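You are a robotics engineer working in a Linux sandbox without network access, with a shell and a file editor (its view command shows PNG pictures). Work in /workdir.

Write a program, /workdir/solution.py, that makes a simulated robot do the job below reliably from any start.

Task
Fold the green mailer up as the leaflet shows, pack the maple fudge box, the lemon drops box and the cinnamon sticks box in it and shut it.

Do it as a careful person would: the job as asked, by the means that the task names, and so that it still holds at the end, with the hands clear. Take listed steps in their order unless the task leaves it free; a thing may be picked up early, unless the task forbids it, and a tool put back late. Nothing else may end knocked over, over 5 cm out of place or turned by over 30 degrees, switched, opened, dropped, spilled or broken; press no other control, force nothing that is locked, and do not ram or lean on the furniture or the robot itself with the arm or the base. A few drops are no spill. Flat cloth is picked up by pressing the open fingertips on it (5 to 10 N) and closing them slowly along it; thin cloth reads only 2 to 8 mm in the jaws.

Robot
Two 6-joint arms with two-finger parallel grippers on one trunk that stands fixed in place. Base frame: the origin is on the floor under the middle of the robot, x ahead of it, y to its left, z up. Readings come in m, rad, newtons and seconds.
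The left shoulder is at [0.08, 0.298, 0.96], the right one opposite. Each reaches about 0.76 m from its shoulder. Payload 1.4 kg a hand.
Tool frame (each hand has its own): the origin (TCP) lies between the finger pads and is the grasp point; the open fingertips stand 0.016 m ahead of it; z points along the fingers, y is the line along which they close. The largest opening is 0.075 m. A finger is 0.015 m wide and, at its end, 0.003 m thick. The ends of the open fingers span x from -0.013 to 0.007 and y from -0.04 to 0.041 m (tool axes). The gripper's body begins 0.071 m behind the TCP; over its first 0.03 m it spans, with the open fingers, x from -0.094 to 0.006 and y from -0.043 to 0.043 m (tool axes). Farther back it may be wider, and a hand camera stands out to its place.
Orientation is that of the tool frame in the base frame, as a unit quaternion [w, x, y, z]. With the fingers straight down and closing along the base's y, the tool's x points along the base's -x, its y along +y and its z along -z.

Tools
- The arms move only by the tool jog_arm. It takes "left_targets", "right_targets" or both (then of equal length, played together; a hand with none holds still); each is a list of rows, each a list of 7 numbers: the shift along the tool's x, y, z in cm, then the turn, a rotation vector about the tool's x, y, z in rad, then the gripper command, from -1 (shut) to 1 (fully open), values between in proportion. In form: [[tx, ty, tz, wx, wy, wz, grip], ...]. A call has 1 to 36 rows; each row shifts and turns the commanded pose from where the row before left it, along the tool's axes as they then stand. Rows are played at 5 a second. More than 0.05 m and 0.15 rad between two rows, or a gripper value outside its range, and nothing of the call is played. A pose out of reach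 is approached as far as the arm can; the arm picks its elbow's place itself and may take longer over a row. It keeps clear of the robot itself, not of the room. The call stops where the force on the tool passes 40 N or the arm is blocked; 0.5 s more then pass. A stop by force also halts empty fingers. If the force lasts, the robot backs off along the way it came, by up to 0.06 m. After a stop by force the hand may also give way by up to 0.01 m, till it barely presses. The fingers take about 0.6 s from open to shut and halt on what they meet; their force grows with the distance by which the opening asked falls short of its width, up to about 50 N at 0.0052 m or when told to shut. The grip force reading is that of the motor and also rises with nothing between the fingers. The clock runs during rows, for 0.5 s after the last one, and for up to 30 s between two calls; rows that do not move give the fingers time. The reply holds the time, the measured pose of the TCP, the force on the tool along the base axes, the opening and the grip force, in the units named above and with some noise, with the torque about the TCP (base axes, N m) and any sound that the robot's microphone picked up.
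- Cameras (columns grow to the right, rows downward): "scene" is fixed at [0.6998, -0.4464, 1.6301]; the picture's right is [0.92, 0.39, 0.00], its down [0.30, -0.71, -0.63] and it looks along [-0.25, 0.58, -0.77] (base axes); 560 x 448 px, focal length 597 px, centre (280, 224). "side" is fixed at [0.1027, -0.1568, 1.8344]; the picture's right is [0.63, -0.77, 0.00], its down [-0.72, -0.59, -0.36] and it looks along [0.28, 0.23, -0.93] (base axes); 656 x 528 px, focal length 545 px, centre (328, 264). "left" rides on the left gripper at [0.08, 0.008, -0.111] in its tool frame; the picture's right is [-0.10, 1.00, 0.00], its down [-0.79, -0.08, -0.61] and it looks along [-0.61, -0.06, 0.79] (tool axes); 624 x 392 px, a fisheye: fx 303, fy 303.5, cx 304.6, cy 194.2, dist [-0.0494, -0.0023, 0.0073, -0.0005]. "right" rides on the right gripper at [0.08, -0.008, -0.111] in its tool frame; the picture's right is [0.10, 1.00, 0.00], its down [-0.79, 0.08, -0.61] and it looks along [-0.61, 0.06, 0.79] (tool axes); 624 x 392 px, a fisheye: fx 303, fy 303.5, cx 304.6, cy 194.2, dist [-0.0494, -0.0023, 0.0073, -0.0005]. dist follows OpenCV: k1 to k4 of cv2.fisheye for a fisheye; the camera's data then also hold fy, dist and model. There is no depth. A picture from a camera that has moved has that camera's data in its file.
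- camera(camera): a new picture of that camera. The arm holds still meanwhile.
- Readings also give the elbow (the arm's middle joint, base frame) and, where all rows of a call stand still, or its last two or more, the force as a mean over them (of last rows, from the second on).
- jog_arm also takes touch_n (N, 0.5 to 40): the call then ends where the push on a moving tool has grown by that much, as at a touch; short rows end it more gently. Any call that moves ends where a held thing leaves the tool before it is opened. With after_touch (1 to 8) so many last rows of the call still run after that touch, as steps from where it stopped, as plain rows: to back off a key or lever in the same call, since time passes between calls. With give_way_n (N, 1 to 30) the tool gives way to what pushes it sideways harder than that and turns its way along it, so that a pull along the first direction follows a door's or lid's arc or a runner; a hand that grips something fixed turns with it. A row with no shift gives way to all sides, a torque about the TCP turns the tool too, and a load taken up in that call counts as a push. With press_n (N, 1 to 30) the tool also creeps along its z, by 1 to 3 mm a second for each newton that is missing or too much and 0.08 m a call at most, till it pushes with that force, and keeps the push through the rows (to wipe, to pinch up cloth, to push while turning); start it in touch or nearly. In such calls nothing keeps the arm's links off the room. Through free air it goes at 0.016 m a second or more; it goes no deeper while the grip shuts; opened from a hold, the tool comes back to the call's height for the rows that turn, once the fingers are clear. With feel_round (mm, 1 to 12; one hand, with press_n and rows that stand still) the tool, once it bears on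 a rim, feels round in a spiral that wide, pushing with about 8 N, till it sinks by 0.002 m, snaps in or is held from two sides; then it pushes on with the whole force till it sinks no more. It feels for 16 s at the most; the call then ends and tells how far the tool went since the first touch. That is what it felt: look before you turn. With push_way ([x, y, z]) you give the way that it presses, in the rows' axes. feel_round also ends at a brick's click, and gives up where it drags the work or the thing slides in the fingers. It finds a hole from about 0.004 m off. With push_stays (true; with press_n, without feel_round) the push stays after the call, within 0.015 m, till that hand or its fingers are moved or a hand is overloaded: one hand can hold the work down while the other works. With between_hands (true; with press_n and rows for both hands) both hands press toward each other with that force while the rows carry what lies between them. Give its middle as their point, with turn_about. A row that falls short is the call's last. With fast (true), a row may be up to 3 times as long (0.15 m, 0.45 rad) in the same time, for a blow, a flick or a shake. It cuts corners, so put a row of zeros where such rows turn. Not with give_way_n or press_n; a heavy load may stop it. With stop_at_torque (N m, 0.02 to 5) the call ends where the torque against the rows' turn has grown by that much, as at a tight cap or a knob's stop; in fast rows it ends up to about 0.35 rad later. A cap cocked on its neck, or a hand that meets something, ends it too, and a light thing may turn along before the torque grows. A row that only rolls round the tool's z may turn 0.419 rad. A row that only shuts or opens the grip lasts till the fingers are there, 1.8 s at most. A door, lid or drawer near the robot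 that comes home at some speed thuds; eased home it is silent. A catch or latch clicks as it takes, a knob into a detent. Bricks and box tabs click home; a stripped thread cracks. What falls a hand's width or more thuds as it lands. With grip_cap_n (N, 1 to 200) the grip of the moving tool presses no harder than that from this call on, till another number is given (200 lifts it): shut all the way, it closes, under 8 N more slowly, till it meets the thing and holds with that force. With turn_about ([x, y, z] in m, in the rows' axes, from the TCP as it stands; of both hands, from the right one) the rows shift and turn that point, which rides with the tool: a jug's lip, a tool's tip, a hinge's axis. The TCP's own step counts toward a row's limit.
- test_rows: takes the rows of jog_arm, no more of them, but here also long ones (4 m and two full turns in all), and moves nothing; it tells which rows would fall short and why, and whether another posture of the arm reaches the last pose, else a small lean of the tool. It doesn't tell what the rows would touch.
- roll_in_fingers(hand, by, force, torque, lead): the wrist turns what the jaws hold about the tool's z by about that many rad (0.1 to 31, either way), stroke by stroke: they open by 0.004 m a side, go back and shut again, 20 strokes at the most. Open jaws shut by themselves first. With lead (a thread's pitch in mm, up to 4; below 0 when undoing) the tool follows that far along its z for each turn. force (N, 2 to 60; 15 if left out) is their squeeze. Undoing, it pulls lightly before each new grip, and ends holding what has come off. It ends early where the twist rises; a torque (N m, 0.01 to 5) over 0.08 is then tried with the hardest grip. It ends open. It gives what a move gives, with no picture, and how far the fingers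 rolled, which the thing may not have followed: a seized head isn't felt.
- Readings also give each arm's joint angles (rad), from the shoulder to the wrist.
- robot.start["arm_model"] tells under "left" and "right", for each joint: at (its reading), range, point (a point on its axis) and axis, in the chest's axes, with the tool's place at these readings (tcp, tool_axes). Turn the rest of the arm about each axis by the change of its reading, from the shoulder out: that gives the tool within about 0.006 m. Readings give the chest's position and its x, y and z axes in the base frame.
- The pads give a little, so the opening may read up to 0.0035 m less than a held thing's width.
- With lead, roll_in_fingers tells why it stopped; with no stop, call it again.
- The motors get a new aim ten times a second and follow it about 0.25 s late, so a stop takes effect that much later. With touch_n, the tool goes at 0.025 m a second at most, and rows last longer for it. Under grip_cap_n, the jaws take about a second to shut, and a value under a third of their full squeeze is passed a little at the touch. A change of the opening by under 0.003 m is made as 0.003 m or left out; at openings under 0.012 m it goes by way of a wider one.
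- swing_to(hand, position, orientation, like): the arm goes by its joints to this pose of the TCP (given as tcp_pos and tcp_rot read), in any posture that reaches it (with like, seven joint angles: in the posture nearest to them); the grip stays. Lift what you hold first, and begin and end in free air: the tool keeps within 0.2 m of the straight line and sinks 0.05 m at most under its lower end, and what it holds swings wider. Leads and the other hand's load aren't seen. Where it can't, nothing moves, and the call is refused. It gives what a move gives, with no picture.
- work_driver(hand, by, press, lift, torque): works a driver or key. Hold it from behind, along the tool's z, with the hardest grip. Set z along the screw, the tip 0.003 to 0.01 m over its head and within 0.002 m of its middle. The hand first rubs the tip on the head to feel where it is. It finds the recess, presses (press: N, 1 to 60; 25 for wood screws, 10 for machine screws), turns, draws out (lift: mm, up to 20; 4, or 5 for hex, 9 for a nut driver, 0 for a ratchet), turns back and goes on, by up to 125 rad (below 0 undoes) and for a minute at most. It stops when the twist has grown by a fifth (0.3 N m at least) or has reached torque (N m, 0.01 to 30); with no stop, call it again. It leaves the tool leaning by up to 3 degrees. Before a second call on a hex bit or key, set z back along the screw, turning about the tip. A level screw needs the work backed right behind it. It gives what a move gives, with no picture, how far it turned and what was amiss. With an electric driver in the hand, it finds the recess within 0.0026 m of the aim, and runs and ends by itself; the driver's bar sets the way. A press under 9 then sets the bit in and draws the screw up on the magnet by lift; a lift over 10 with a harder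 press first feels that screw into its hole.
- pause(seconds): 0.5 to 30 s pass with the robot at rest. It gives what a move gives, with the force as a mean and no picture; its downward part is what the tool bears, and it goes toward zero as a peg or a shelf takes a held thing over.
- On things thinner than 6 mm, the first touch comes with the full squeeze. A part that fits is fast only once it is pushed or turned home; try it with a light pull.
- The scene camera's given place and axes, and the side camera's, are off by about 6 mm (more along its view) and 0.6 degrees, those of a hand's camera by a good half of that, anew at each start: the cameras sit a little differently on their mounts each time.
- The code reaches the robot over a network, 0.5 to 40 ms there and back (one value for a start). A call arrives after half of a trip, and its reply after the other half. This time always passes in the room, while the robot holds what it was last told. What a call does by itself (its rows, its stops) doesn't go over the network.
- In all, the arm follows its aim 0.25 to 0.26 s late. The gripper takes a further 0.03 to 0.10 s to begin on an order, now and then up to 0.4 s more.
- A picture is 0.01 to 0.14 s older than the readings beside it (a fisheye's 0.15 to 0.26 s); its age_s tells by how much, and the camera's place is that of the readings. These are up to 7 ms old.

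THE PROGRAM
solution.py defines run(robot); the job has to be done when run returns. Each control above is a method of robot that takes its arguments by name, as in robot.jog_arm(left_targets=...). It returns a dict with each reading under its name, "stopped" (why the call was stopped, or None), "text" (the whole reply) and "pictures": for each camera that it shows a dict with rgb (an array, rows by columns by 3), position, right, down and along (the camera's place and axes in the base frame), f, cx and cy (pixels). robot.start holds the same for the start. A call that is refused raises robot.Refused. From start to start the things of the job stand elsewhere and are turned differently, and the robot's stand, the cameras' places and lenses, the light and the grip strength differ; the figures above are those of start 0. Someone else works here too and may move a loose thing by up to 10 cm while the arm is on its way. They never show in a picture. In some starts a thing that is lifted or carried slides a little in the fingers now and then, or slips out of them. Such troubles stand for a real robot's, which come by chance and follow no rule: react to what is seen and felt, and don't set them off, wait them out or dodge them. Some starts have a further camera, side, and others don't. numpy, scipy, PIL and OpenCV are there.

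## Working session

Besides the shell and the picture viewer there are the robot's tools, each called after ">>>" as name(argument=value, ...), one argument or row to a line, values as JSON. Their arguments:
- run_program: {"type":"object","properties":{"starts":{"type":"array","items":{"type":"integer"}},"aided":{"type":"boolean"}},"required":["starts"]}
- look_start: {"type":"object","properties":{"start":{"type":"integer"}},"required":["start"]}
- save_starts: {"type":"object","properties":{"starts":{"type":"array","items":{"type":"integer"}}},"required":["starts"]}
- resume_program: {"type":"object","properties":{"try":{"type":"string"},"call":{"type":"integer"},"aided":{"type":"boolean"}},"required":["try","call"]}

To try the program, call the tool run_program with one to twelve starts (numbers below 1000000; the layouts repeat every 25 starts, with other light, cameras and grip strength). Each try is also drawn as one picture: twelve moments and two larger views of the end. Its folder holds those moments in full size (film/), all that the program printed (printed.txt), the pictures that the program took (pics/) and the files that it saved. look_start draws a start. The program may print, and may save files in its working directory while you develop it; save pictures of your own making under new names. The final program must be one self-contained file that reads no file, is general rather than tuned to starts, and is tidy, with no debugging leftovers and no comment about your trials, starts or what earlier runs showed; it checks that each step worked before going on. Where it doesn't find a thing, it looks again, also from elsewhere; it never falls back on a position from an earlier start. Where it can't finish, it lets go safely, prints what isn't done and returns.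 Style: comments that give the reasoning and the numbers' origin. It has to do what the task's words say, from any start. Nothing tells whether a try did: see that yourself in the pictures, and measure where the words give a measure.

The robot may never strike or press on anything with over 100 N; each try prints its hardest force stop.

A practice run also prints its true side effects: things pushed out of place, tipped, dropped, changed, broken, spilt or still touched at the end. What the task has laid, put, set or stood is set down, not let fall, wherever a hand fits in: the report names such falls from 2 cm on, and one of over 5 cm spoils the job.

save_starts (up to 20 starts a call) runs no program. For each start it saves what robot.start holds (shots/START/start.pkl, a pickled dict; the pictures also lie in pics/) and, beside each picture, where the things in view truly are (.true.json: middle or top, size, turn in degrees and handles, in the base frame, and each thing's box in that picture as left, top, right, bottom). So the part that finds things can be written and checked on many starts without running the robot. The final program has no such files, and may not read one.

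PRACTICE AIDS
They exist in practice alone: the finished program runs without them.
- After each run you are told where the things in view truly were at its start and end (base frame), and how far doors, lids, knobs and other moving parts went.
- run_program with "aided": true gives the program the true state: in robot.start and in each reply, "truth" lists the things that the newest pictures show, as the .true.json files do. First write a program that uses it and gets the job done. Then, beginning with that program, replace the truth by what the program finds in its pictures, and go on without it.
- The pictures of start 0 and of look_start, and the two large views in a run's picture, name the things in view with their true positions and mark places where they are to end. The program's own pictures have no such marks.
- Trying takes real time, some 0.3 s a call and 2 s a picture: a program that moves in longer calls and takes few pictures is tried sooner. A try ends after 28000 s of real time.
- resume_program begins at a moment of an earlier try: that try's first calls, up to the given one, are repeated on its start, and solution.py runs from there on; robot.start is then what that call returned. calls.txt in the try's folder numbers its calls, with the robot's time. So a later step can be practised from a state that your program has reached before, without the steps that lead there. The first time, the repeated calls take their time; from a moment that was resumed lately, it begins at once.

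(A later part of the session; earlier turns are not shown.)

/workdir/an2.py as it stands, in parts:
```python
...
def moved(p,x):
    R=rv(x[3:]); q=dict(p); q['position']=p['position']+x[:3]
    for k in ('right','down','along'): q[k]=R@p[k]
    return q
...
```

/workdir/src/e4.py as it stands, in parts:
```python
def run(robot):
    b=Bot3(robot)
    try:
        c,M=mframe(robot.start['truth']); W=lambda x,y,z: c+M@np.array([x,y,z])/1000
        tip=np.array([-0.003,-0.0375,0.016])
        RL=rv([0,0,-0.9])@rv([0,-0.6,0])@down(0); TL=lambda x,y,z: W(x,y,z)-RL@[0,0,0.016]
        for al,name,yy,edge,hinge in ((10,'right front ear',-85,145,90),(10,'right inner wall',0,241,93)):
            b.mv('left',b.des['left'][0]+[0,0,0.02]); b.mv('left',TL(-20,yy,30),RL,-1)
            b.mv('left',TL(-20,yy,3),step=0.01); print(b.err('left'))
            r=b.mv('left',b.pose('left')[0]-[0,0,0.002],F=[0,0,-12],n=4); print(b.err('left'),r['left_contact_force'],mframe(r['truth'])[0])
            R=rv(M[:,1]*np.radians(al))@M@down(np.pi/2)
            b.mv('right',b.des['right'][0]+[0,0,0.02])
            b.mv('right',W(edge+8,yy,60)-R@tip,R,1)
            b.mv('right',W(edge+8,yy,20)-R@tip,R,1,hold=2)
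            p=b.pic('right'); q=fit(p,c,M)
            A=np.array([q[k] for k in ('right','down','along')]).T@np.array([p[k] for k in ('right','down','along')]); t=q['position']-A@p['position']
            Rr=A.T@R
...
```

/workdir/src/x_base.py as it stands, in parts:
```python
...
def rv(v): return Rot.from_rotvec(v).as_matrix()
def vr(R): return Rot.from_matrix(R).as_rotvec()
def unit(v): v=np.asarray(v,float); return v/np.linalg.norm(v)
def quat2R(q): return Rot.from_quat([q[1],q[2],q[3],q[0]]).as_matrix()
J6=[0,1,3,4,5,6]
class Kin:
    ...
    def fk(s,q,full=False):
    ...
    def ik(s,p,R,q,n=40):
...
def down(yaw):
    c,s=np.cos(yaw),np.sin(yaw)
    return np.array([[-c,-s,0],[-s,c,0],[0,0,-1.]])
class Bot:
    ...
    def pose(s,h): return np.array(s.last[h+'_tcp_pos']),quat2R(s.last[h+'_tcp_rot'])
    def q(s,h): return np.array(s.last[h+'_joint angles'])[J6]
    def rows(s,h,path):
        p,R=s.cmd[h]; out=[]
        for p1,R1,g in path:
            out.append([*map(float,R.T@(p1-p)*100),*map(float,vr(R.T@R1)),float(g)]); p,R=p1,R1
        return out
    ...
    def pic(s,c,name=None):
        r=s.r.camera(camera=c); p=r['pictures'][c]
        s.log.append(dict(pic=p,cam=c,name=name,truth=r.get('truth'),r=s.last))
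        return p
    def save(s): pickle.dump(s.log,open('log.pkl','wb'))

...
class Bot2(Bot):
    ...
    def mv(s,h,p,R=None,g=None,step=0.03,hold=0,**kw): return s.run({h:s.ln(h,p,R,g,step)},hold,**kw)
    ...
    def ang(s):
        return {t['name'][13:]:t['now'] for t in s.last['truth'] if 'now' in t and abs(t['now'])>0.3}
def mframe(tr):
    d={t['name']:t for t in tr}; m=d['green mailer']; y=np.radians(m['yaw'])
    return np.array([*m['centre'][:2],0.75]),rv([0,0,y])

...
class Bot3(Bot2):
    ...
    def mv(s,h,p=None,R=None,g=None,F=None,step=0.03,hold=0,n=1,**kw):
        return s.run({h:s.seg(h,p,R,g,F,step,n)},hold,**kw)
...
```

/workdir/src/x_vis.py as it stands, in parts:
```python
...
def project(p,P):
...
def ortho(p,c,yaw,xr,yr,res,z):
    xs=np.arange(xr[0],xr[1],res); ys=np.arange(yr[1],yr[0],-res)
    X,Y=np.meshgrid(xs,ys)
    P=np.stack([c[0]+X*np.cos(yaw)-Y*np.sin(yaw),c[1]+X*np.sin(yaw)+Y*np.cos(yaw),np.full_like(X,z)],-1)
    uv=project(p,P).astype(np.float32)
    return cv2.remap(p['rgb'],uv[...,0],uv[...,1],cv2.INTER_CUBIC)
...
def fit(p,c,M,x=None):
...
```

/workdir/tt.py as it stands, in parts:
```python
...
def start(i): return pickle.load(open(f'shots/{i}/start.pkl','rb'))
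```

View /workdir/v/g.png

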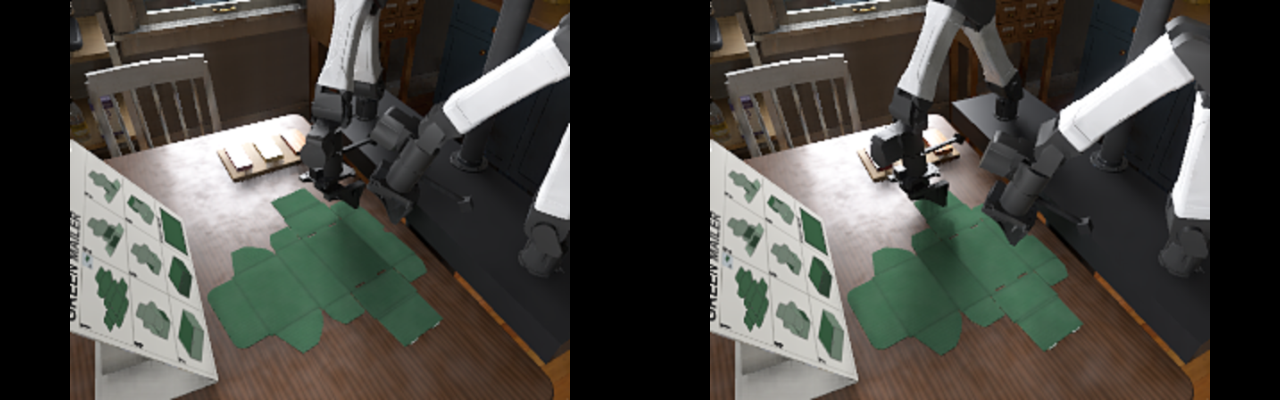

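```bash
cd /workdir; python3 - <<'E'
s=open('src/e4.py').read()
s=s.replace("((10,'right front ear',-85,145,90),(10,'right inner wall',0,241,93))","((10,'right back ear',85,145,90),(10,'right inner wall',0,241,93))")
s=s.replace("TL(-20,yy,30)","TL(-20,max(yy,45),30)").replace("TL(-20,yy,3)","TL(-20,max(yy,45),3)").replace("b.mv('left',b.des['left'][0]+[0,0,0.02]); ","yy or b.mv('left',b.des['left'][0]+[0,0,0.02]); ")
s=s.replace("rv([0,-0.6,0])","rv([0,-0.5,0])")
open('src/e4.py','w').write(s)
E
cat src/x_base.py src/x_vis.py src/e4.py > solution.py
```

```text
(no output)
```

>>> run_program(
  starts=[9],
  aided=true,
)

```text
start 9: the program ran to its end; ended at 78 s after 53 calls; force stops 0; side effects: gift mailer is still touched; picture: runs/009_start9/film.png
truly, at the start (base frame, m): green mailer middle [0.317, 0.04, 0.751], turned -82.0 degrees; maple fudge box middle [0.242, -0.38, 0.774], turned -90.0 degrees; green mailer inside top [0.321, 0.04, 0.753], turned -82.0 degrees; lemon drops box middle [0.33, -0.38, 0.774], turned -90.0 degrees; cinnamon sticks box middle [0.418, -0.38, 0.774], turned -90.0 degrees; green mailer front wall middle [0.226, 0.027, 0.751], turned to 0.0 degrees (shut 90.0, open 0.0); green mailer right front ear middle [0.244, -0.087, 0.751], turned to -0.0 degrees (shut 90.0, open 0.0); presents board middle [0.33, -0.38, 0.758], turned -90.0 degrees; green mailer right outer wall middle [0.335, -0.088, 0.751], turned to -0.0 degrees (shut 90.0, open 0.0); green mailer right wall top middle [0.341, -0.126, 0.751], turned to 0.0 degrees (shut 90.0, open 0.0); green mailer right back ear middle [0.423, -0.061, 0.751], turned to 0.0 degrees (shut 90.0, open 0.0); green mailer back wall middle [0.409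, 0.053, 0.751], turned to -0.0 degrees (shut 90.0, open 0.0); green mailer right inner wall middle [0.346, -0.164, 0.751], turned to 0.0 degrees (shut 90.0, open 0.0); green mailer left front ear middle [0.211, 0.141, 0.751], turned to -0.0 degrees (shut 90.0, open 0.0); green mailer left outer wall middle [0.299, 0.168, 0.751], turned to -0.0 degrees (shut 90.0, open 0.0); green mailer left back ear middle [0.391, 0.167, 0.751], turned to 0.0 degrees (shut 90.0, open 0.0)
truly, at the end (base frame, m): green mailer middle [0.318, 0.04, 0.751], turned -82.0 degrees; maple fudge box middle [0.242, -0.38, 0.774], turned -90.0 degrees; green mailer inside top [0.322, 0.04, 0.753], turned -82.0 degrees; lemon drops box middle [0.33, -0.38, 0.774], turned -90.0 degrees; cinnamon sticks box middle [0.418, -0.38, 0.774], turned -90.0 degrees; green mailer back wall middle [0.409, 0.053, 0.751], turned to 0.0 degrees (shut 90.0, open 0.0); green mailer left back ear middle [0.391, 0.166, 0.752], turned to 0.0 degrees (shut 90.0, open 0.0); green mailer left outer wall middle [0.299, 0.167, 0.752], turned to 0.0 degrees (shut 90.0, open 0.0); green mailer front wall middle [0.227, 0.027, 0.752], turned to 0.2 degrees (shut 90.0, open 0.0); green mailer left wall top middle [0.294, 0.206, 0.752], turned to -0.0 degrees (shut 90.0, open 0.0); green mailer lid middle [0.498, 0.065, 0.752], turned to -0.0 degrees (shut 90.0, open 0.0); green mailer right back ear middle [0.423, -0.062, 0.752], turned to 0.0 degrees (shut 90.0, open 0.0); green mailer left front ear middle [0.212, 0.141, 0.752], turned to -0.0 degrees (shut 90.0, open 0.0); green mailer left lid wing middle [0.483, 0.173, 0.752], turned to 0.0 degrees (shut 90.0, open 0.0); green mailer right outer wall middle [0.336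, -0.088, 0.752], turned to 0.3 degrees (shut 90.0, open 0.0); green mailer right wall top middle [0.341, -0.126, 0.752], turned to -0.4 degrees (shut 90.0, open 0.0)
truly, parts that move: green mailer front wall turns from 90 (shut) to 0 (open) degrees: 0 at the start, 0 to 0.2 on the way, 0.2 at the end; green mailer right front ear turns from 90 (shut) to 0 (open) degrees: -0 at the start, -0 to -0 on the way, 0 at the end; green mailer right outer wall turns from 90 (shut) to 0 (open) degrees: -0 at the start, -0 to 2.7 on the way, 0.3 at the end; green mailer right wall top turns from 90 (shut) to 0 (open) degrees: 0 at the start, -0.4 to 6.3 on the way, -0.4 at the end; green mailer right back ear turns from 90 (shut) to 0 (open) degrees: 0 at the start, 0 to 0 on the way, 0 at the end; green mailer back wall turns from 90 (shut) to 0 (open) degrees: -0 at the start, -0 to -0 on the way, 0 at the end; green mailer right inner wall turns from 90 (shut) to 0 (open) degrees: 0 at the start, -0.2 to 6.1 on the way, -0.2 at the end; green mailer left front ear turns from 90 (shut) to 0 (open) degrees: -0 at the start, -0 to -0 on the way, -0 at the end
[-1.6211  0.9562  2.8587]
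[-0.1  1.5 -0.4] [0.4, -2.5, 17.3] [0.318 0.04  0.75 ]
184 0.45159510160740507 [-13.4053   2.3596  -3.791 ] [-0.2325 -2.7684 -1.3721]
[150.5  87.2  12.5]
[153.9  84.5   1.3]
f 2 [133.8  89.9   5.9] [-5.2, -3.3, 1.0] {}
f 4 [125.   90.2   6.4] [-4.3, -3.5, 0.8] {}
f 6 [113.7  89.8   6.9] [-3.0, -2.3, -0.9] {}
a 3 [109.8  87.7   7.2] [-6.9, -11.6, 0.5] {}
a 6 [110.   87.3   7.4] [-4.6, -11.7, 1.1] {}
a 10 [110.1  87.4   7.6] [-4.6, -10.2, 0.4] {}
a 15 [111.   87.3   8.5] [-6.9, -10.2, -0.2] {}
a 20 [111.2  86.9   8.8] [-6.8, -10.7, 0.0] {}
a 30 [111.9  86.5   9. ] [-6.2, -10.3, -0.4] {}
a 40 [114.1  86.1  11.1] [-6.5, -10.6, -1.4] {}
a 50 [114.3  85.8  11.3] [-3.0, -8.9, 0.5] {}
a 60 [115.8  84.6  13. ] [-7.1, -11.1, -0.1] {}
released {}
later {}
[-3.5103  0.8231  2.8587]
[-1.5  0.9 -0.5] [1.4, 0.0, 17.9] [0.318 0.04  0.75 ]
235 0.45388581194292194 [-10.2025   3.8726  -4.1678] [-0.365  -2.4378 -1.007 ]
[248.8  -0.9   8.5]
[249.2  -2.8  -0.3]
f 2 [237.2   1.3   1. ] [-3.8, -3.8, 0.4] {}
f 4 [236.8   1.4   1.1] [-3.6, -6.1, -0.2] {}
f 6 [236.2   1.4   1.2] [-1.2, -6.9, -0.3] {}
a 3 [236.    1.1   7. ] [0.6, -6.8, -3.3] {'right inner wall': 0.9, 'right wall top': 1.0, 'right outer wall': 1.3}
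a 6 [235.2   0.8  14.5] [0.6, -6.3, -2.9] {'right inner wall': 3.7, 'right wall top': 3.9, 'right outer wall': 1.5}
a 10 [233.7   0.4  23.4] [0.2, -6.4, -2.8] {'right inner wall': 6.1, 'right wall top': 6.3, 'right outer wall': 2.7}
a 15 [218.9  -2.1  35.3] [-0.7, -1.1, -4.0] {'right wall top': -0.4}
a 20 [210.3   1.8  45.7] [-0.6, -1.3, -3.6] {'right wall top': -0.4}
a 30 [198.4   2.1  65.8] [0.7, -0.8, -3.4] {'right wall top': -0.4}
a 40 [184.8   2.2  83.1] [0.6, -2.0, -3.3] {'right wall top': -0.4}
a 50 [169.1   1.8  95.9] [0.4, -1.5, -2.5] {'right wall top': -0.4}
a 60 [151.1   1.2 109.2] [-5.1, -5.0, -0.8] {'right wall top': -0.4}
released {'right wall top': -0.4}
later {'right wall top': -0.4}
```

```bash
cd /workdir
cat > src/e5.py <<'E'
def run(robot):
    b=Bot3(robot)
    try:
        RL=rv([0,0,-0.9])@rv([0,-0.5,0])@down(0)
        tests=[('ear',0,(145,85),(1,0),90,(-40,85),4,0.7),('side',3,(200,-52),(0,-1),93,(20,45),3,0),('strip',0,(241,0),(1,0),93,(-20,45),2.5,0.7)]
        for name,al,e,n,hinge,hp,f,follow in tests:
            c,M=mframe(b.last['truth']); W=lambda x,y,z: c+M@np.array([x,y,z])/1000
            TL=lambda x,y,z: W(x,y,z)-RL@[0,0,0.016]
            n=np.array([*n,0.]); e=np.array([*e,0.]); Z=np.array([0,0,1.])
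            if name!='ear': b.mv('left',b.des['left'][0]+[0,0,0.02])
            b.mv('left',TL(*hp,30),RL,1 if name=='side' else -1)
            b.mv('left',TL(*hp,3),step=0.01)
            r=b.mv('left',b.pose('left')[0]-[0,0,0.002],F=[0,0,-14],n=4)
            yaw=np.pi/2 if name!='side' else np.pi
            sg=-1 if name!='side' else 1
            tip=np.array([-0.003,sg*0.0375,0.016])
            R=rv(M@np.cross(Z,n)*np.radians(al))@M@down(yaw)
            b.mv('right',b.des['right'][0]+[0,0,0.02])
            b.mv('right',W(*(e+8*n+60*Z))-R@tip,R,1)
            b.mv('right',W(*(e+8*n+20*Z))-R@tip,R,1,hold=2)
            p=b.pic('right'); q=fit(p,c,M)
            A=np.array([q[k] for k in ('right','down','along')]).T@np.array([p[k] for k in ('right','down','along')]); t=q['position']-A@p['position']
            T=lambda P,R: (A.T@(W(*P)-t)-A.T@R@tip,A.T@R)
            def where():
                P,Rm=b.pose('right'); return np.round(M.T@(A@(P+Rm@tip)+t-c)*1000,1)
            def tilt(): return np.round(np.degrees(M.T@vr(A@b.pose('right')[1]@R.T)))
            b.mv('right',*T(e+4*n+10*Z,R))
            b.mv('right',*T(e+4*n,R),F=[0,0,-3],step=0.003); print(name,where())
            z0=where()[2]
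            r=b.mv('right',*T(e-3*n+z0*Z,R),F=M@(-(f+1)*n-3*Z),n=5); print('f',where(),tilt())
            r=b.mv('right',*T(where(),R),F=M@(-f*n-1*Z),n=3); print('f',where(),tilt())
            P0=where()-[hinge,0,0]
            for a in (4,8,12,16,20,25,30,35,40,50,60):
                Q=rv([0,-np.radians(a),0]); P=Q@P0+[hinge,0,0]; Rq=M@rv([0,-np.radians(a*follow*0.4),0])@M.T@R
                r=b.mv('right',*T(P,Rq),F=M@Q@(-f*n+0.3*Z),step=0.004); print(a,where(),tilt(),list(b.ang().items()))
                if a>12 and max([0]+list(b.ang().values()))<2: break
            b.pic('right')
            b.mv('right',b.des['right'][0]+M@(0.02*n+0.03*Z),hold=3); print('released',b.ang())
    finally: b.save()
E
cat src/x_base.py src/x_vis.py src/e5.py > solution.py
```

```text
(no output)
```

>>> run_program(
  starts=[9],
  aided=true,
)

```text
start 9: the program ran to its end; ended at 66 s after 53 calls; force stops 0; side effects: gift mailer is still touched; picture: runs/010_start9/film.png
truly, at the start (base frame, m): green mailer middle [0.317, 0.04, 0.751], turned -82.0 degrees; maple fudge box middle [0.242, -0.38, 0.774], turned -90.0 degrees; green mailer inside top [0.321, 0.04, 0.753], turned -82.0 degrees; lemon drops box middle [0.33, -0.38, 0.774], turned -90.0 degrees; cinnamon sticks box middle [0.418, -0.38, 0.774], turned -90.0 degrees; green mailer front wall middle [0.226, 0.027, 0.751], turned to 0.0 degrees (shut 90.0, open 0.0); green mailer right front ear middle [0.244, -0.087, 0.751], turned to -0.0 degrees (shut 90.0, open 0.0); presents board middle [0.33, -0.38, 0.758], turned -90.0 degrees; green mailer right outer wall middle [0.335, -0.088, 0.751], turned to -0.0 degrees (shut 90.0, open 0.0); green mailer right wall top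 middle [0.341, -0.126, 0.751], turned to 0.0 degrees (shut 90.0, open 0.0); green mailer right back ear middle [0.423, -0.061, 0.751], turned to 0.0 degrees (shut 90.0, open 0.0); green mailer back wall middle [0.409, 0.053, 0.751], turned to -0.0 degrees (shut 90.0, open 0.0); green mailer right inner wall middle [0.346, -0.164, 0.751], turned to 0.0 degrees (shut 90.0, open 0.0); green mailer left front ear middle [0.211, 0.141, 0.751], turned to -0.0 degrees (shut 90.0, open 0.0); green mailer left outer wall middle [0.299, 0.168, 0.751], turned to -0.0 degrees (shut 90.0, open 0.0); green mailer left back ear middle [0.391, 0.167, 0.751], turned to 0.0 degrees (shut 90.0, open 0.0)
truly, at the end (base frame, m): green mailer middle [0.313, 0.037, 0.751], turned -80.0 degrees; maple fudge box middle [0.242, -0.38, 0.774], turned -90.0 degrees; green mailer inside top [0.317, 0.037, 0.753], turned -80.0 degrees; lemon drops box middle [0.33, -0.38, 0.774], turned -90.0 degrees; cinnamon sticks box middle [0.418, -0.38, 0.774], turned -90.0 degrees; green mailer right back ear middle [0.422, -0.061, 0.752], turned to 0.5 degrees (shut 90.0, open 0.0); green mailer back wall middle [0.404, 0.052, 0.751], turned to 0.0 degrees (shut 90.0, open 0.0); green mailer right outer wall middle [0.336, -0.09, 0.752], turned to 0.0 degrees (shut 90.0, open 0.0); green mailer left back ear middle [0.383, 0.166, 0.752], turned to 0.1 degrees (shut 90.0, open 0.0); green mailer right lid wing middle [0.511, -0.039, 0.752], turned to 0.1 degrees (shut 90.0, open 0.0); green mailer left outer wall middle [0.291, 0.164, 0.752], turned to 0.0 degrees (shut 90.0, open 0.0); green mailer right wall top middle [0.342, -0.129, 0.752], turned to 0.3 degrees (shut 90.0, open 0.0); green mailer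 front wall middle [0.223, 0.021, 0.752], turned to 0.1 degrees (shut 90.0, open 0.0); green mailer right inner wall middle [0.349, -0.166, 0.752], turned to 0.1 degrees (shut 90.0, open 0.0); green mailer lid middle [0.493, 0.068, 0.752], turned to 0.0 degrees (shut 90.0, open 0.0); green mailer left wall top middle [0.284, 0.202, 0.752], turned to -0.0 degrees (shut 90.0, open 0.0)
truly, parts that move: green mailer front wall turns from 90 (shut) to 0 (open) degrees: 0 at the start, 0 to 0.1 on the way, 0.1 at the end; green mailer right front ear turns from 90 (shut) to 0 (open) degrees: -0 at the start, -0 to -0 on the way, 0 at the end; green mailer right outer wall turns from 90 (shut) to 0 (open) degrees: -0 at the start, -0 to 0.1 on the way, 0 at the end; green mailer right wall top turns from 90 (shut) to 0 (open) degrees: 0 at the start, -0.1 to 0.3 on the way, 0.3 at the end; green mailer right back ear turns from 90 (shut) to 0 (open) degrees: 0 at the start, 0 to 0.7 on the way, 0.5 at the end; green mailer back wall turns from 90 (shut) to 0 (open) degrees: -0 at the start, -0 to -0 on the way, 0 at the end; green mailer right inner wall turns from 90 (shut) to 0 (open) degrees: 0 at the start, 0 to 0.1 on the way, 0.1 at the end; green mailer left front ear turns from 90 (shut) to 0 (open) degrees: -0 at the start, -0 to -0 on the way, 0 at the end
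169 0.4880853066723308 [-13.2973   1.8014  -4.1221] [ 0.3087 -2.7965 -1.1906]
ear [149.2  86.1   4.5]
f [140.   85.7   4. ] [0. 1. 0.]
f [128.   89.    7.5] [1. 2. 0.]
4 [104.7  94.9  14.7] [2. 3. 0.] [('right back ear', 0.6)]
8 [102.6  94.4  15.6] [ 2.  2. -0.] [('right back ear', 0.6)]
12 [100.5  94.4  17. ] [2. 1. 0.] [('right back ear', 0.6)]
16 [100.6  92.7  18.7] [ 2. -0. -0.] [('right back ear', 0.6)]
released {'right back ear': 0.6}
210 0.5275811876432768 [-2.563   3.9971 -2.0527] [ 1.4644 -4.3353 -2.5108]
side [117.6  15.3   9. ]
f [149.6  47.3  19. ] [  6.  -0. -44.]
f [169.7 149.4  30.6] [  6.   1. -46.]
4 [235.3 182.9  52. ] [  6.   1. -45.] [('right back ear', 0.6)]
8 [236.7 174.5  41.3] [  4.  -1. -45.] [('right back ear', 0.6)]
12 [235.8 178.8  48.6] [  5.   0. -45.] [('right back ear', 0.6)]
16 [236.6 172.8  44.6] [  4.  -1. -45.] [('right back ear', 0.6)]
released {'right back ear': 0.6}
155 0.03826679212030405 [-5.1512  2.6418 -4.8314] [-0.4154 -3.0792 -0.8299]
strip [183.7 -19.    2.7]
f [179.4  -5.8   2.7] [  0.   1. -44.]
f [131.3  24.6   4.9] [ -2.   0. -43.]
4 [105.3  84.8   9.5] [ -2.   1. -44.] [('right back ear', 0.5)]
8 [105.7  83.   10. ] [ -3.   0. -43.] [('right back ear', 0.5)]
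12 [107.4  83.6  11.3] [ -3.  -1. -42.] [('right back ear', 0.5)]
16 [109.2  83.5  13.3] [ -4.  -3. -42.] [('right back ear', 0.5)]
released {'right back ear': 0.5}
```

```bash
cd /workdir; cat > src/e6.py <<'E'
def run(robot):
    b=Bot3(robot); rng=np.random.default_rng(1); T=[]
    try:
        c,M=mframe(b.last['truth'])
        base={'left':np.array([0.06,0.3]),'right':np.array([0.06,-0.3])}
        park={'left':(np.array([0.25,0.52,0.95]),down(0.8)),'right':(np.array([0.25,-0.52,0.95]),down(-0.8))}
        def sample(h,zr,lean,xr,yr,roll):
            while True:
                p=np.array([rng.uniform(*xr),rng.uniform(*yr),rng.uniform(*zr)]); hd=np.arctan2(*(p[:2]-base[h])[::-1])
                R=rv([0,0,hd])@rv([rng.uniform(-1,1)*lean[2],-rng.uniform(*lean[:2]),0])@down(rng.uniform(-roll,roll))
                q,e=b.kin[h].ik(p,R,np.array([hd*(1 if h=='right' else -1),0.6,1.6,0.5,1.57,0]))
                K=b.kin[h]
                if e<1e-4 and np.all(q>K.rng[:,0]+0.06) and np.all(q<K.rng[:,1]-0.06) and q[2]>0.4: return p,R,q
        def jpath(h,q,n=None):
            q0=b.qd[h]; n=n or int(np.abs(q-q0).max()/0.1)+1
            return [(*b.kin[h].fk(q0+(q-q0)*k/n),1,np.zeros(3)) for k in range(1,n+1)]
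        def test(h,q):
            v=[w[:3] for w in jpath(h,q,8)]
            return robot.test_rows(**{h+'_targets':b.rows(h,v)})['text']
        b.mv('right',*park['right'])
        for h in ('left','right'):
            n=0
            while n<22:
                p,R,q=sample(h,(0.80,0.92),(-0.1,0.7,0.5),(0.25,0.48),(-0.15,0.25) if h=='left' else (-0.2,0.15),1.5)
                cp=p+R@[0.08,0,-0.111]
                if cp[2]<0.84 or cp[0]<0.17: continue
                u=R@[-0.5,0,0.86]; hit=cp+u*(0.75-cp[2])/u[2]
                if u[2]>-0.4 or np.linalg.norm(hit-c-M@[0,0.06,0])>0.2: continue
                path=jpath(h,q)
                if min(w[0][2] for w in path)<0.795 or 'short' in test(h,q): continue
                b.run({h:path},hold=1); b.pic(h); n+=1
            if h=='left':
                for k in range(250):
                    p,R,q=sample(h,(0.76,0.86),(-0.3,1.2,0.8),(0.12,0.4),(-0.1,0.5),2.0)
                    T.append((h,q,b.qd[h].copy(),b.qd['right'].copy(),test(h,q)))
                b.mv('left',b.des['left'][0]*[1,1,0]+[0,0,0.93]); b.run({h:jpath(h,b.kin[h].ik(*park[h],[-0.8,0.3,1.6,1.3,1.57,0])[0])})
    finally: b.save(); pickle.dump(T,open('tests.pkl','wb'))
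E
cat src/x_base.py src/x_vis.py src/e6.py > solution.py
```

```text
(no output)
```

>>> run_program(
  starts=[9],
  aided=true,
)

```text
start 9: the program ran to its end; ended at 158 s after 385 calls; force stops 0; side effects: none; picture: runs/011_start9/film.png
truly, at the start (base frame, m): green mailer middle [0.317, 0.04, 0.751], turned -82.0 degrees; maple fudge box middle [0.242, -0.38, 0.774], turned -90.0 degrees; green mailer inside top [0.321, 0.04, 0.753], turned -82.0 degrees; lemon drops box middle [0.33, -0.38, 0.774], turned -90.0 degrees; cinnamon sticks box middle [0.418, -0.38, 0.774], turned -90.0 degrees; green mailer front wall middle [0.226, 0.027, 0.751], turned to 0.0 degrees (shut 90.0, open 0.0); green mailer right front ear middle [0.244, -0.087, 0.751], turned to -0.0 degrees (shut 90.0, open 0.0); presents board middle [0.33, -0.38, 0.758], turned -90.0 degrees; green mailer right outer wall middle [0.335, -0.088, 0.751], turned to -0.0 degrees (shut 90.0, open 0.0); green mailer right wall top middle [0.341, -0.126, 0.751], turned to 0.0 degrees (shut 90.0, open 0.0); green mailer right back ear middle [0.423, -0.061, 0.751], turned to 0.0 degrees (shut 90.0, open 0.0); green mailer back wall middle [0.409, 0.053, 0.751], turned to -0.0 degrees (shut 90.0, open 0.0); green mailer right inner wall middle [0.346, -0.164, 0.751], turned to 0.0 degrees (shut 90.0, open 0.0); green mailer left front ear middle [0.211, 0.141, 0.751], turned to -0.0 degrees (shut 90.0, open 0.0); green mailer left outer wall middle [0.299, 0.168, 0.751], turned to -0.0 degrees (shut 90.0, open 0.0); green mailer left back ear middle [0.391, 0.167, 0.751], turned to 0.0 degrees (shut 90.0, open 0.0)
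truly, at the end (base frame, m): green mailer middle [0.317, 0.04, 0.751], turned -82.0 degrees; maple fudge box middle [0.242, -0.38, 0.774], turned -90.0 degrees; green mailer inside top [0.321, 0.04, 0.753], turned -82.0 degrees; lemon drops box middle [0.33, -0.38, 0.774], turned -90.0 degrees; cinnamon sticks box middle [0.418, -0.38, 0.774], turned -90.0 degrees; green mailer left outer wall middle [0.299, 0.168, 0.751], turned to -0.0 degrees (shut 90.0, open 0.0); green mailer left wall top middle [0.294, 0.206, 0.751], turned to 0.0 degrees (shut 90.0, open 0.0); green mailer left front ear middle [0.211, 0.141, 0.751], turned to -0.0 degrees (shut 90.0, open 0.0); green mailer left inner wall middle [0.288, 0.244, 0.751], turned to 0.0 degrees (shut 90.0, open 0.0); green mailer left back ear middle [0.391, 0.167, 0.751], turned to 0.0 degrees (shut 90.0, open 0.0); green mailer front wall middle [0.226, 0.027, 0.751], turned to 0.0 degrees (shut 90.0, open 0.0); green mailer back wall middle [0.409, 0.053, 0.751], turned to -0.0 degrees (shut 90.0, open 0.0); green mailer left lid wing middle [0.482, 0.173, 0.751], turned to 0.0 degrees (shut 90.0, open 0.0); blue gym shorts middle [0.37, 0.648, 0.785], its own corners (two of the hem, then the upper outer ends) [[0.401, 0.691, 0.755], [0.303, 0.671, 0.755], [0.304, 0.709, 0.774], [0.38, 0.758, 0.756]], the middle of its top edge [0.284, 0.646, 0.807], 21% lying open; shallow washing basket middle [0.36, 0.64, 0.772], turned 0.0 degrees; green mailer lid middle [0.498, 0.066, 0.751], turned to -0.0 degrees (shut 90.0, open 0.0)
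truly, parts that move: green mailer front wall turns from 90 (shut) to 0 (open) degrees: 0 at the start, 0 to 0 on the way, 0 at the end; green mailer right front ear turns from 90 (shut) to 0 (open) degrees: -0 at the start, -0 to -0 on the way, -0 at the end; green mailer right outer wall turns from 90 (shut) to 0 (open) degrees: -0 at the start, -0 to -0 on the way, -0 at the end; green mailer right wall top turns from 90 (shut) to 0 (open) degrees: 0 at the start, 0 to 0 on the way, 0 at the end; green mailer right back ear turns from 90 (shut) to 0 (open) degrees: 0 at the start, 0 to 0 on the way, 0 at the end; green mailer back wall turns from 90 (shut) to 0 (open) degrees: -0 at the start, -0 to -0 on the way, -0 at the end; green mailer right inner wall turns from 90 (shut) to 0 (open) degrees: 0 at the start, 0 to 0 on the way, 0 at the end; green mailer left front ear turns from 90 (shut) to 0 (open) degrees: -0 at the start, -0 to -0 on the way, -0 at the end
```

```bash
cd /workdir; python3 - <<'E'
import pickle,re,collections,glob
T=pickle.load(open(sorted(glob.glob('runs/*'))[-1]+'/tests.pkl','rb'))
C=collections.Counter(re.sub(r'[\d.]+','N',t[4])[:220] for t in T)
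for k,v in C.most_common(12): print(v,k)
E
```

```text
156 every row is in reach
21 left hand would fall short: row N, N (row N: the arm would meet the robot's body; short by N m and N rad; no clear posture reaches the last pose from here)
15 left hand would fall short: row N, N, N (row N: the arm would meet the robot's body; short by N m and N rad; no clear posture reaches the last pose from here)
11 left hand would fall short: row N (row N: the arm would meet the robot's body; short by N m and N rad; no clear posture reaches the last pose from here)
9 left hand would fall short: row N, N, N, N (row N: the arm would meet the robot's body; short by N m and N rad; no clear posture reaches the last pose from here)
8 left hand would fall short: row N (row N: the arm would meet the robot's body; short by N m and N rad; no clear posture reaches the last pose from here; it does with the tool turned by [-N, N, -N] rad about the base axes
7 left hand would fall short: row N (row N: the arm would meet the robot's body; short by N m and N rad; no clear posture reaches the last pose from here; it does with the tool turned by [N, N, -N] rad about the base axes)
5 left hand would fall short: row N (row N: the arm would meet the robot's body; short by N m and N rad; no clear posture reaches the last pose from here; it does with the tool turned by [-N, N, N] rad about the base axes)
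4 left hand would fall short: row N, N, N, N, N (row N: the arm would meet the robot's body; short by N m and N rad; no clear posture reaches the last pose from here)
4 left hand would fall short: row N, N (row N: the arm would meet the robot's body; short by N m and N rad; no clear posture reaches the last pose from here; it does with the tool turned by [-N, N, -N] rad about the base a
3 left hand would fall short: row N, N (row N: the arm would meet the robot's body; short by N m and N rad; no clear posture reaches the last pose from here; it does with the tool turned by [-N, N, N] rad about the base ax
2 left hand would fall short: row N, N, N (row N: the arm would meet the robot's body; short by N m and N rad; no clear posture reaches the last pose from here; it does with the tool turned by [N, N, -N] rad about the base
```

```bash
cd /workdir; cat > an3.py <<'E'
from an2 import *
import io,contextlib
L=pickle.load(open('runs/011_start9/log.pkl','rb')); c=np.array([0.317,0.04,0.75]); M=rv([0,0,np.radians(-82)])
out=[];ims=[];ws=[]
res=0.0004
xs=np.arange(-.26,.26,res); ys=np.arange(.32,-.14,-res); X,Y=np.meshgrid(xs,ys)
P=c+np.stack([X,Y,np.full_like(X,.003)],-1)@M.T
acc=np.zeros(X.shape+(3,)); wt=np.zeros(X.shape)
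for l in L:
    if 'pic' in l:
        with contextlib.redirect_stdout(io.StringIO()) as f: q=fit(l['pic'],c,M)
        n,med=f.getvalue().split()[:2]
        if int(n)<120 or float(med)>0.7: print('skip',n,med); continue
        im=ortho(q,c,np.radians(-82),(-.26,.26),(-.14,.32),res,0.753).astype(float)
        g=np.abs(im[...,1]-im[...,0])/(im.mean(-1)+20)
        ok=cv2.erode(cv2.dilate((g>0.2).astype(np.uint8),np.ones((15,15))),np.ones((31,31)))
        d=P-q['position']; r=np.linalg.norm(d,axis=-1); w=ok*(np.abs(d[...,2])/r)**3/r**4
        acc+=im*w[...,None]; wt+=w
acc[:,1:]+=acc[:,:0:-1].copy(); wt[:,1:]+=wt[:,:0:-1].copy()
im=(acc/(wt[...,None]+1e-9))[:,600:].clip(0,255).astype(np.uint8)
im=cv2.resize(im,None,fx=1.6,fy=1.6,interpolation=cv2.INTER_CUBIC)
np.save('v/mosaic.npy',im)
im=np.clip((im.astype(float)-20)*1.6,0,255).astype(np.uint8)
for p in half: cv2.circle(im,(int(round((p[0]+20)*4)),int(round((320-p[1])*4))),2,(255,0,255),-1)
cv2.imwrite('v/o.png',im[...,::-1])
E
python3 an3.py
```

```text
(no output)
```

View /workdir/v/o.png

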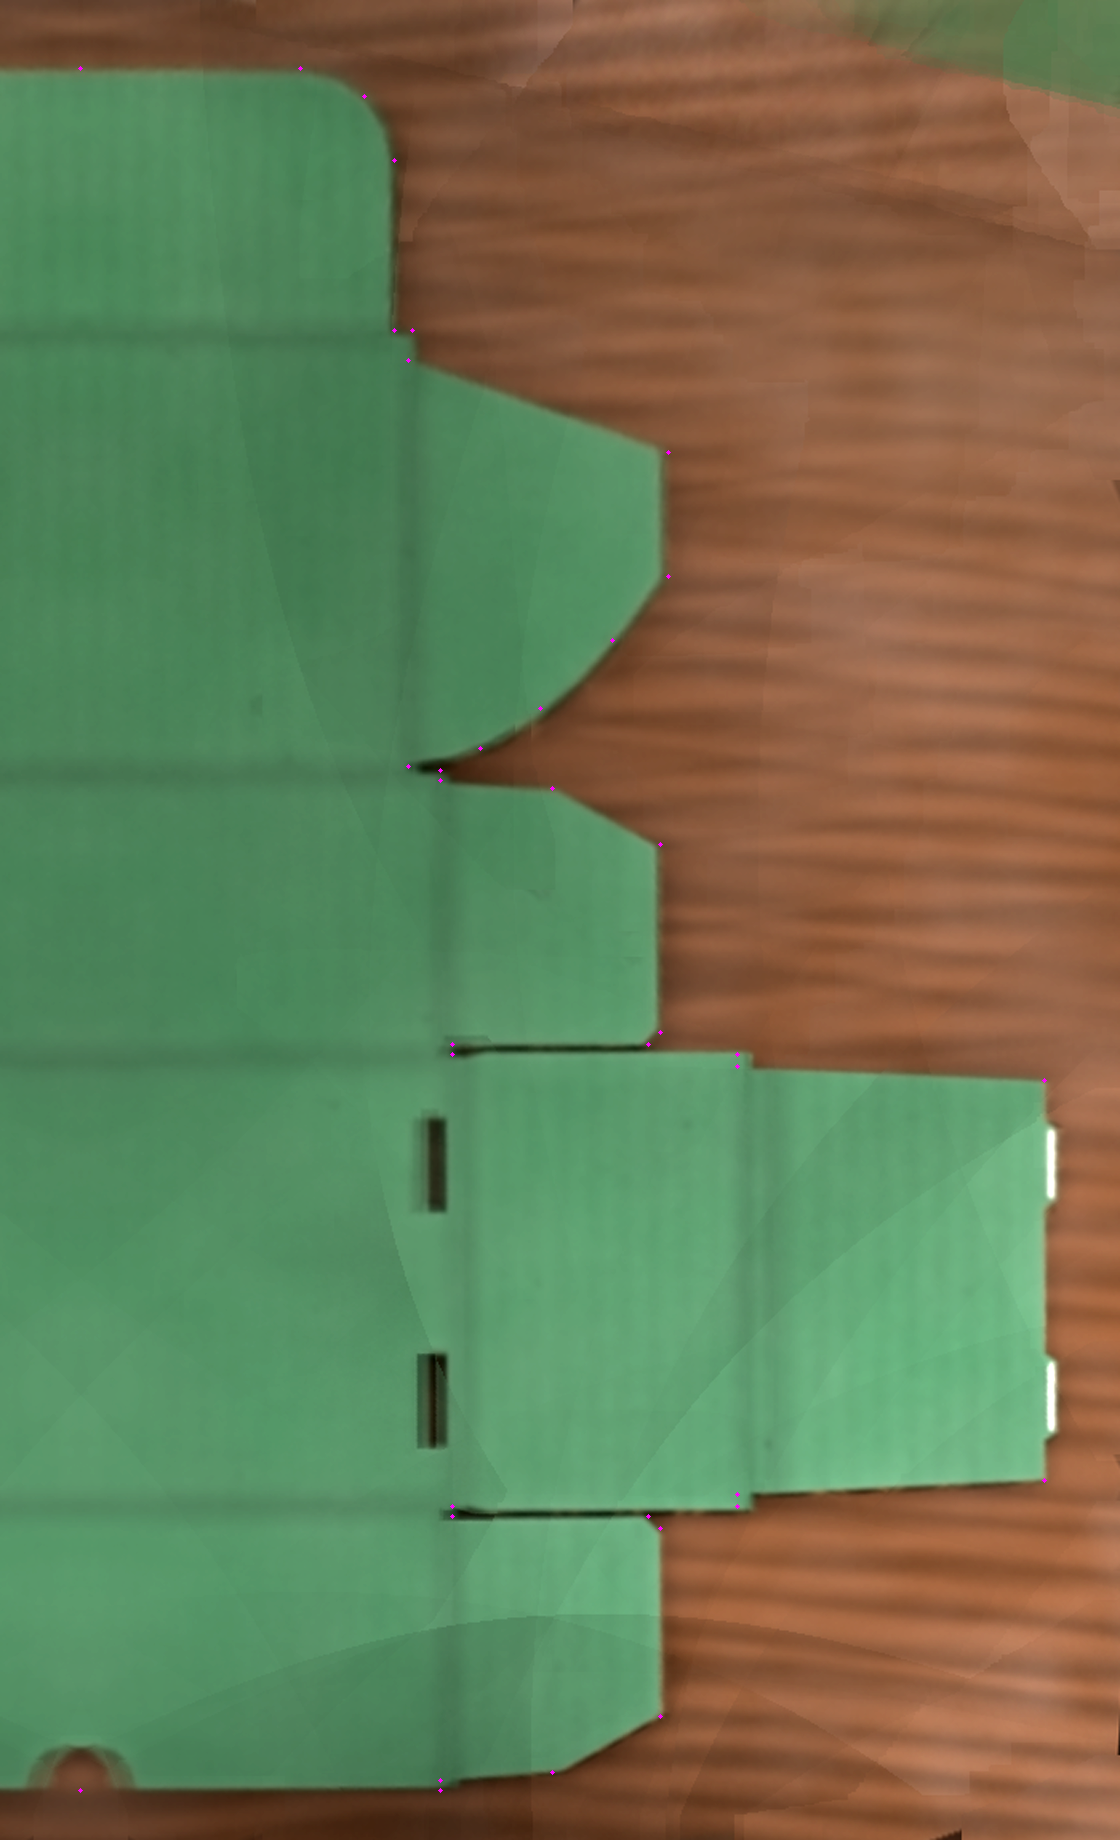

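```bash
cd /workdir; cat > an4.py <<'E'
from an2 import *
import io,contextlib
L=[l for l in pickle.load(open('runs/011_start9/log.pkl','rb')) if 'pic' in l]; c=np.array([0.317,0.04,0.75]); M=rv([0,0,np.radians(-82)])
W=lambda P:c+np.c_[P,np.full(len(P),3.)]@M.T/1000
segs={'front':[(15,-127),(88,-127)],'fe1':[(96,-124.7),(116,-123.2)],'fe2':[(121,-121),(142,-110)],'fe3':[(145,-106),(145,-65)],
'ow':[(149,-57),(164,-57)],'iw':[(172,-53),(238,-50)],'end':[(241,-16),(241,16)],'end2':[(241,42),(241,48)],'iwb':[(238,50),(172,53)],'owb':[(164,57),(149,57)],
'be3':[(145,65),(145,106)],'be2':[(142,110),(121,121)],'be1':[(116,123.2),(104,124)],'w1':[(100,133),(114,142)],'w2':[(118,145),(130,157)],'w3':[(133,160),(144,173)],'w4':[(146,179),(146,204)],'w5':[(143,208),(87,228)],'t1':[(78,241),(78,278)],'t2':[(52,302.5),(0,302.5)]}
cre=[[(93.3,-15),(93.3,15)],[(-80,56.6),(80,56.6)],[(-80,-56.6),(80,-56.6)],[(-75,127.4),(75,127.4)],[(90,65),(90,120)],[(90,-65),(90,-120)],[(82,140),(82,225)],[(164.3,-50),(164.3,50)]]
P=[];N=[];I=[];U=[]
for i,(a,b) in enumerate(list(segs.values())+cre):
    a,b=np.array(a,float),np.array(b,float); l=np.linalg.norm(b-a); t=(b-a)/l
    for u in np.linspace(0,1,int(l/3)+2):
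        for m in (1,-1): P.append((a+(b-a)*u)*[m,1]); N.append(np.array([t[1],-t[0]])*[m,1]); I.append(i); U.append(u)
P,N,I,U=map(np.array,(P,N,I,U)); isc=I>=len(segs)
obs=[]
for l in L:
    with contextlib.redirect_stdout(io.StringIO()) as f: q=fit(l['pic'],c,M)
    f=gaussian_filter(l['pic']['rgb'].astype(float),(0.6,0.6,0)); e=f[...,1]-0.5*(f[...,0]+f[...,2]); 
    s=np.arange(-6,6.01,.25); u=project(q,W(P)); T=N[:,::-1]*[-1,1]; t=project(q,W(P+T))-u; t/=np.linalg.norm(t,axis=1)[:,None]; n=np.c_[t[:,1],-t[:,0]]
    sc=((project(q,W(P+N))-u)*n).sum(1); n*=np.sign(sc)[:,None]
    uv=u[:,None]+n[:,None]*s[:,None]
    sm=lambda im: np.mean([map_coordinates(im,[uv[...,1]+k*t[:,1:],uv[...,0]+k*t[:,:1]],order=3,cval=np.nan) for k in (-1.5,0,1.5)],0)
    v=sm(e); G=sm(f[...,1])
    d=np.nan_to_num(v[:,:-8]-v[:,8:]); d2=np.nan_to_num((G[:,:-20]+G[:,20:])/2-G[:,10:-10])
    k=d.argmax(1); k2=d2.argmax(1)
    ok=np.where(isc,(np.nanmin(v/G,1)>0.15)&(d2.max(1)>3)&(np.abs(sc)>0.8)&(np.abs(s[k2+10])<3.4),(v[:,0]/G[:,0]>0.2)&(v[:,-1]/G[:,-1]<0.05)&(d.max(1)>15)&(np.abs(s[k+4])<4))
    off=np.where(isc,s[k2+10],s[k+4]); obs.append([q,ok,u+n*off[:,None],n,np.abs(sc)])
dl=np.zeros((len(segs)+len(cre),2))
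cur=lambda dl: P+N*(dl[I,0]*(1-U)+dl[I,1]*U)[:,None]
def res(o,x,dl): return ((project(moved(o[0],x),W(cur(dl)[o[1]]))-o[2][o[1]])*o[3][o[1]]).sum(1)
for it in range(8):
    H=np.zeros((dl.size,)*2); g=np.zeros(dl.size); Rs=[]
    for o in obs:
        x=least_squares(lambda x:res(o,x,dl),np.zeros(6),loss='cauchy',f_scale=0.5,x_scale=0.01).x; o[0]=moved(o[0],x)
        r=res(o,np.zeros(6),dl); w=1/(1+(r/0.5)**2); Rs.append(np.median(np.abs(r)))
        A=np.stack([(res(o,np.eye(6)[j]*1e-5,dl)-r)/1e-5 for j in range(6)],1); B=np.zeros((len(r),dl.size)); k=o[1]
        B[np.arange(len(r)),2*I[k]]=o[4][k]*(1-U[k]); B[np.arange(len(r)),2*I[k]+1]=o[4][k]*U[k]
        B=B-A@np.linalg.solve(A.T@(A*w[:,None]),A.T@(B*w[:,None])); H+=B.T@(B*w[:,None]); g+=B.T@(w*r)
    n=2*len(segs); dl.flat[:n]-=np.linalg.solve(H[:n,:n]+0.1*np.eye(n),g[:n])
print(np.round(Rs,2)); print('crease resid',np.round(-g[n:]/(np.diag(H)[n:]+1e-9),2))
for i,(k,(a,b)) in enumerate(segs.items()):
    a,b=np.array(a,float),np.array(b,float); t=unit(b-a); n=np.array([t[1],-t[0]]); print(k,np.round(a+n*dl[i,0],1),np.round(b+n*dl[i,1],1))
pickle.dump([(l['cam'],{k:v for k,v in l['pic'].items() if k!='rgb'},{k:v for k,v in o[0].items() if k!='rgb'},l['r']) for l,o in zip(L,obs)],open('v/pnp.pkl','wb'))
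E
python3 an4.py 2>&1 | grep -v Warn
cat > an5.py <<'E'
from an2 import *
D=pickle.load(open('v/pnp.pkl','rb')); s=start(9)
ax=lambda p:Rot.from_matrix(np.array([p[k] for k in ('right','down','along')]).T).as_matrix()
for h in ('left','right'):
    K=Kin(s['arm_model'][h],np.array(s['chest position'])); E=[]
    prev=None
    for c,p,t,r in D:
        if c!=h: continue
        P,R=np.array(r[h+'_tcp_pos']),quat2R(r[h+'_tcp_rot']); q=K.ik(P,R,np.array(r[h+'_joint angles'])[J6])[0]
        Rc=R.T@ax(p); pc=R.T@(p['position']-P)
        Rt=ax(t)@Rc.T; Pt=t['position']-Rt@pc
        qt=K.ik(Pt,Rt,q)[0]
        _,_,J,O=K.fk(q,True)
        com=[(O[1]+O[2])/2,(O[2]+O[3])/2,O[4],O[5]+R@[0,0,0.04]]; m=[1.2,1.0,0.4,0.9]; first=[1,2,3,5]
        tg=np.array([sum(mm*np.cross(cc-O[j],[0,0,-9.8])@J[3:,j] for cc,mm,f in zip(com,m,first) if f>=j) for j in range(6)])
        if prev is not None: E.append((qt-q,tg,np.sign(q-prev),Pt-P,q))
        prev=q
    dq,tg,sg,dp,Q=map(np.array,zip(*E))
    print(h,'dp mean',dp.mean(0)*1000,'sd',dp.std(0)*1000)
    print(' dq mean',dq.mean(0)*1000,'sd',dq.std(0)*1000)
    for j in range(6):
        A=np.c_[np.ones(len(dq)),tg[:,j],sg[:,j]]; a=np.linalg.lstsq(A,dq[:,j],rcond=None)[0]
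        print('  ',j,np.round(a*1000,1),'res',np.round(np.std(dq[:,j]-A@a)*1000,1),'tg',np.round([tg[:,j].min(),tg[:,j].max()],2))
E
python3 an5.py
```

```text
  ok=np.where(isc,(np.nanmin(v/G,1)>0.15)&(d2.max(1)>3)&(np.abs(sc)>0.8)&(np.abs(s[k2+10])<3.4),(v[:,0]/G[:,0]>0.2)&(v[:,-1]/G[:,-1]<0.05)&(d.max(1)>15)&(np.abs(s[k+4])<4))
[0.34 0.26 0.25 0.26 0.26 0.19 0.21 0.3  0.23 0.2  0.2  0.23 0.22 0.25 0.32 0.18 0.26 0.15 0.15 0.28 0.2  0.18 0.22 0.13 0.19 0.12 0.1  0.12 0.13 0.22 0.22 0.19 0.24 0.17 0.13 0.19 0.12 0.24 0.19
 0.14 0.17 0.18 0.14 0.25]
crease resid [-0.18 -0.16  0.21  0.21 -0.08 -0.08 -0.13 -0.13 -0.19 -0.01  0.12 -0.03  0.02  0.2   0.14  0.24]
front [  15.  -127.6] [  88.  -127.5]
fe1 [  96.  -125.2] [ 116.  -123.8]
fe2 [ 121.4 -121.7] [ 142.  -110.1]
fe3 [ 142.9 -106. ] [143. -65.]
ow [149. -58.] [164. -58.]
iw [172.  -53.8] [238.  -50.9]
end [240.6 -16. ] [240.7  16. ]
end2 [240.8  42. ] [240.6  48. ]
iwb [238.1  51.3] [172.   54.1]
owb [164.   58.3] [149.   58.4]
be3 [143.  65.] [142.9 106. ]
be2 [142.3 110.5] [121.6 122.2]
be1 [116.1 124.3] [104.1 125.2]
w1 [ 99.3 134.1] [113.5 142.8]
w2 [117.3 145.7] [129.3 157.7]
w3 [132.  160.9] [142.3 174.5]
w4 [144.4 179. ] [144.4 204. ]
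w5 [143.7 209.9] [ 87.7 229.9]
t1 [ 77.6 241. ] [ 77.7 278. ]
t2 [ 52.  303.1] [  0.  303.1]
left dp mean [1.9528 0.8686 0.9533] sd [2.3319 2.2877 2.8573]
 dq mean [ 15.9977   4.1187 -14.4923  11.8661  49.5334   2.0793] sd [ 6.6367 12.1411 21.4378 12.1852  5.4659 13.393 ]
   0 [15.5  0.  -3.3] res 5.8 tg [0. 0.]
   1 [-27.9   4.4  -3.7] res 10.0 tg [ 2.81 11.44]
   2 [-51.5   8.4   4.5] res 20.9 tg [3.81 5.07]
   3 [ 18.5 -15.2  -5.4] res 11.2 tg [-0.08  1.12]
   4 [51.1 -8.8 -5.7] res 2.9 tg [-0.29  0.33]
   5 [      3.  2674753.7      -9.1] res 7.3 tg [-0.  0.]
right dp mean [-6.71    2.6904  1.1284] sd [3.6218 4.3992 1.6003]
 dq mean [ 26.1795 -43.5655  58.3871 -53.1649  34.1698  48.9079] sd [11.7381 13.3584 18.3539 25.5897 14.5064 14.9724]
   0 [26.1  0.  -1.5] res 11.6 tg [0. 0.]
   1 [-59.2   2.1  -1.9] res 12.9 tg [ 3.88 10.96]
   2 [51.8  1.4 -4.3] res 17.8 tg [3.5  5.06]
   3 [-68.7  30.5 -12.6] res 17.9 tg [-0.02  0.97]
   4 [34.7 17.3 -7.3] res 10.6 tg [-0.28  0.37]
   5 [     48.9 -486240.      -11.4] res 10.4 tg [-0.  0.]
```

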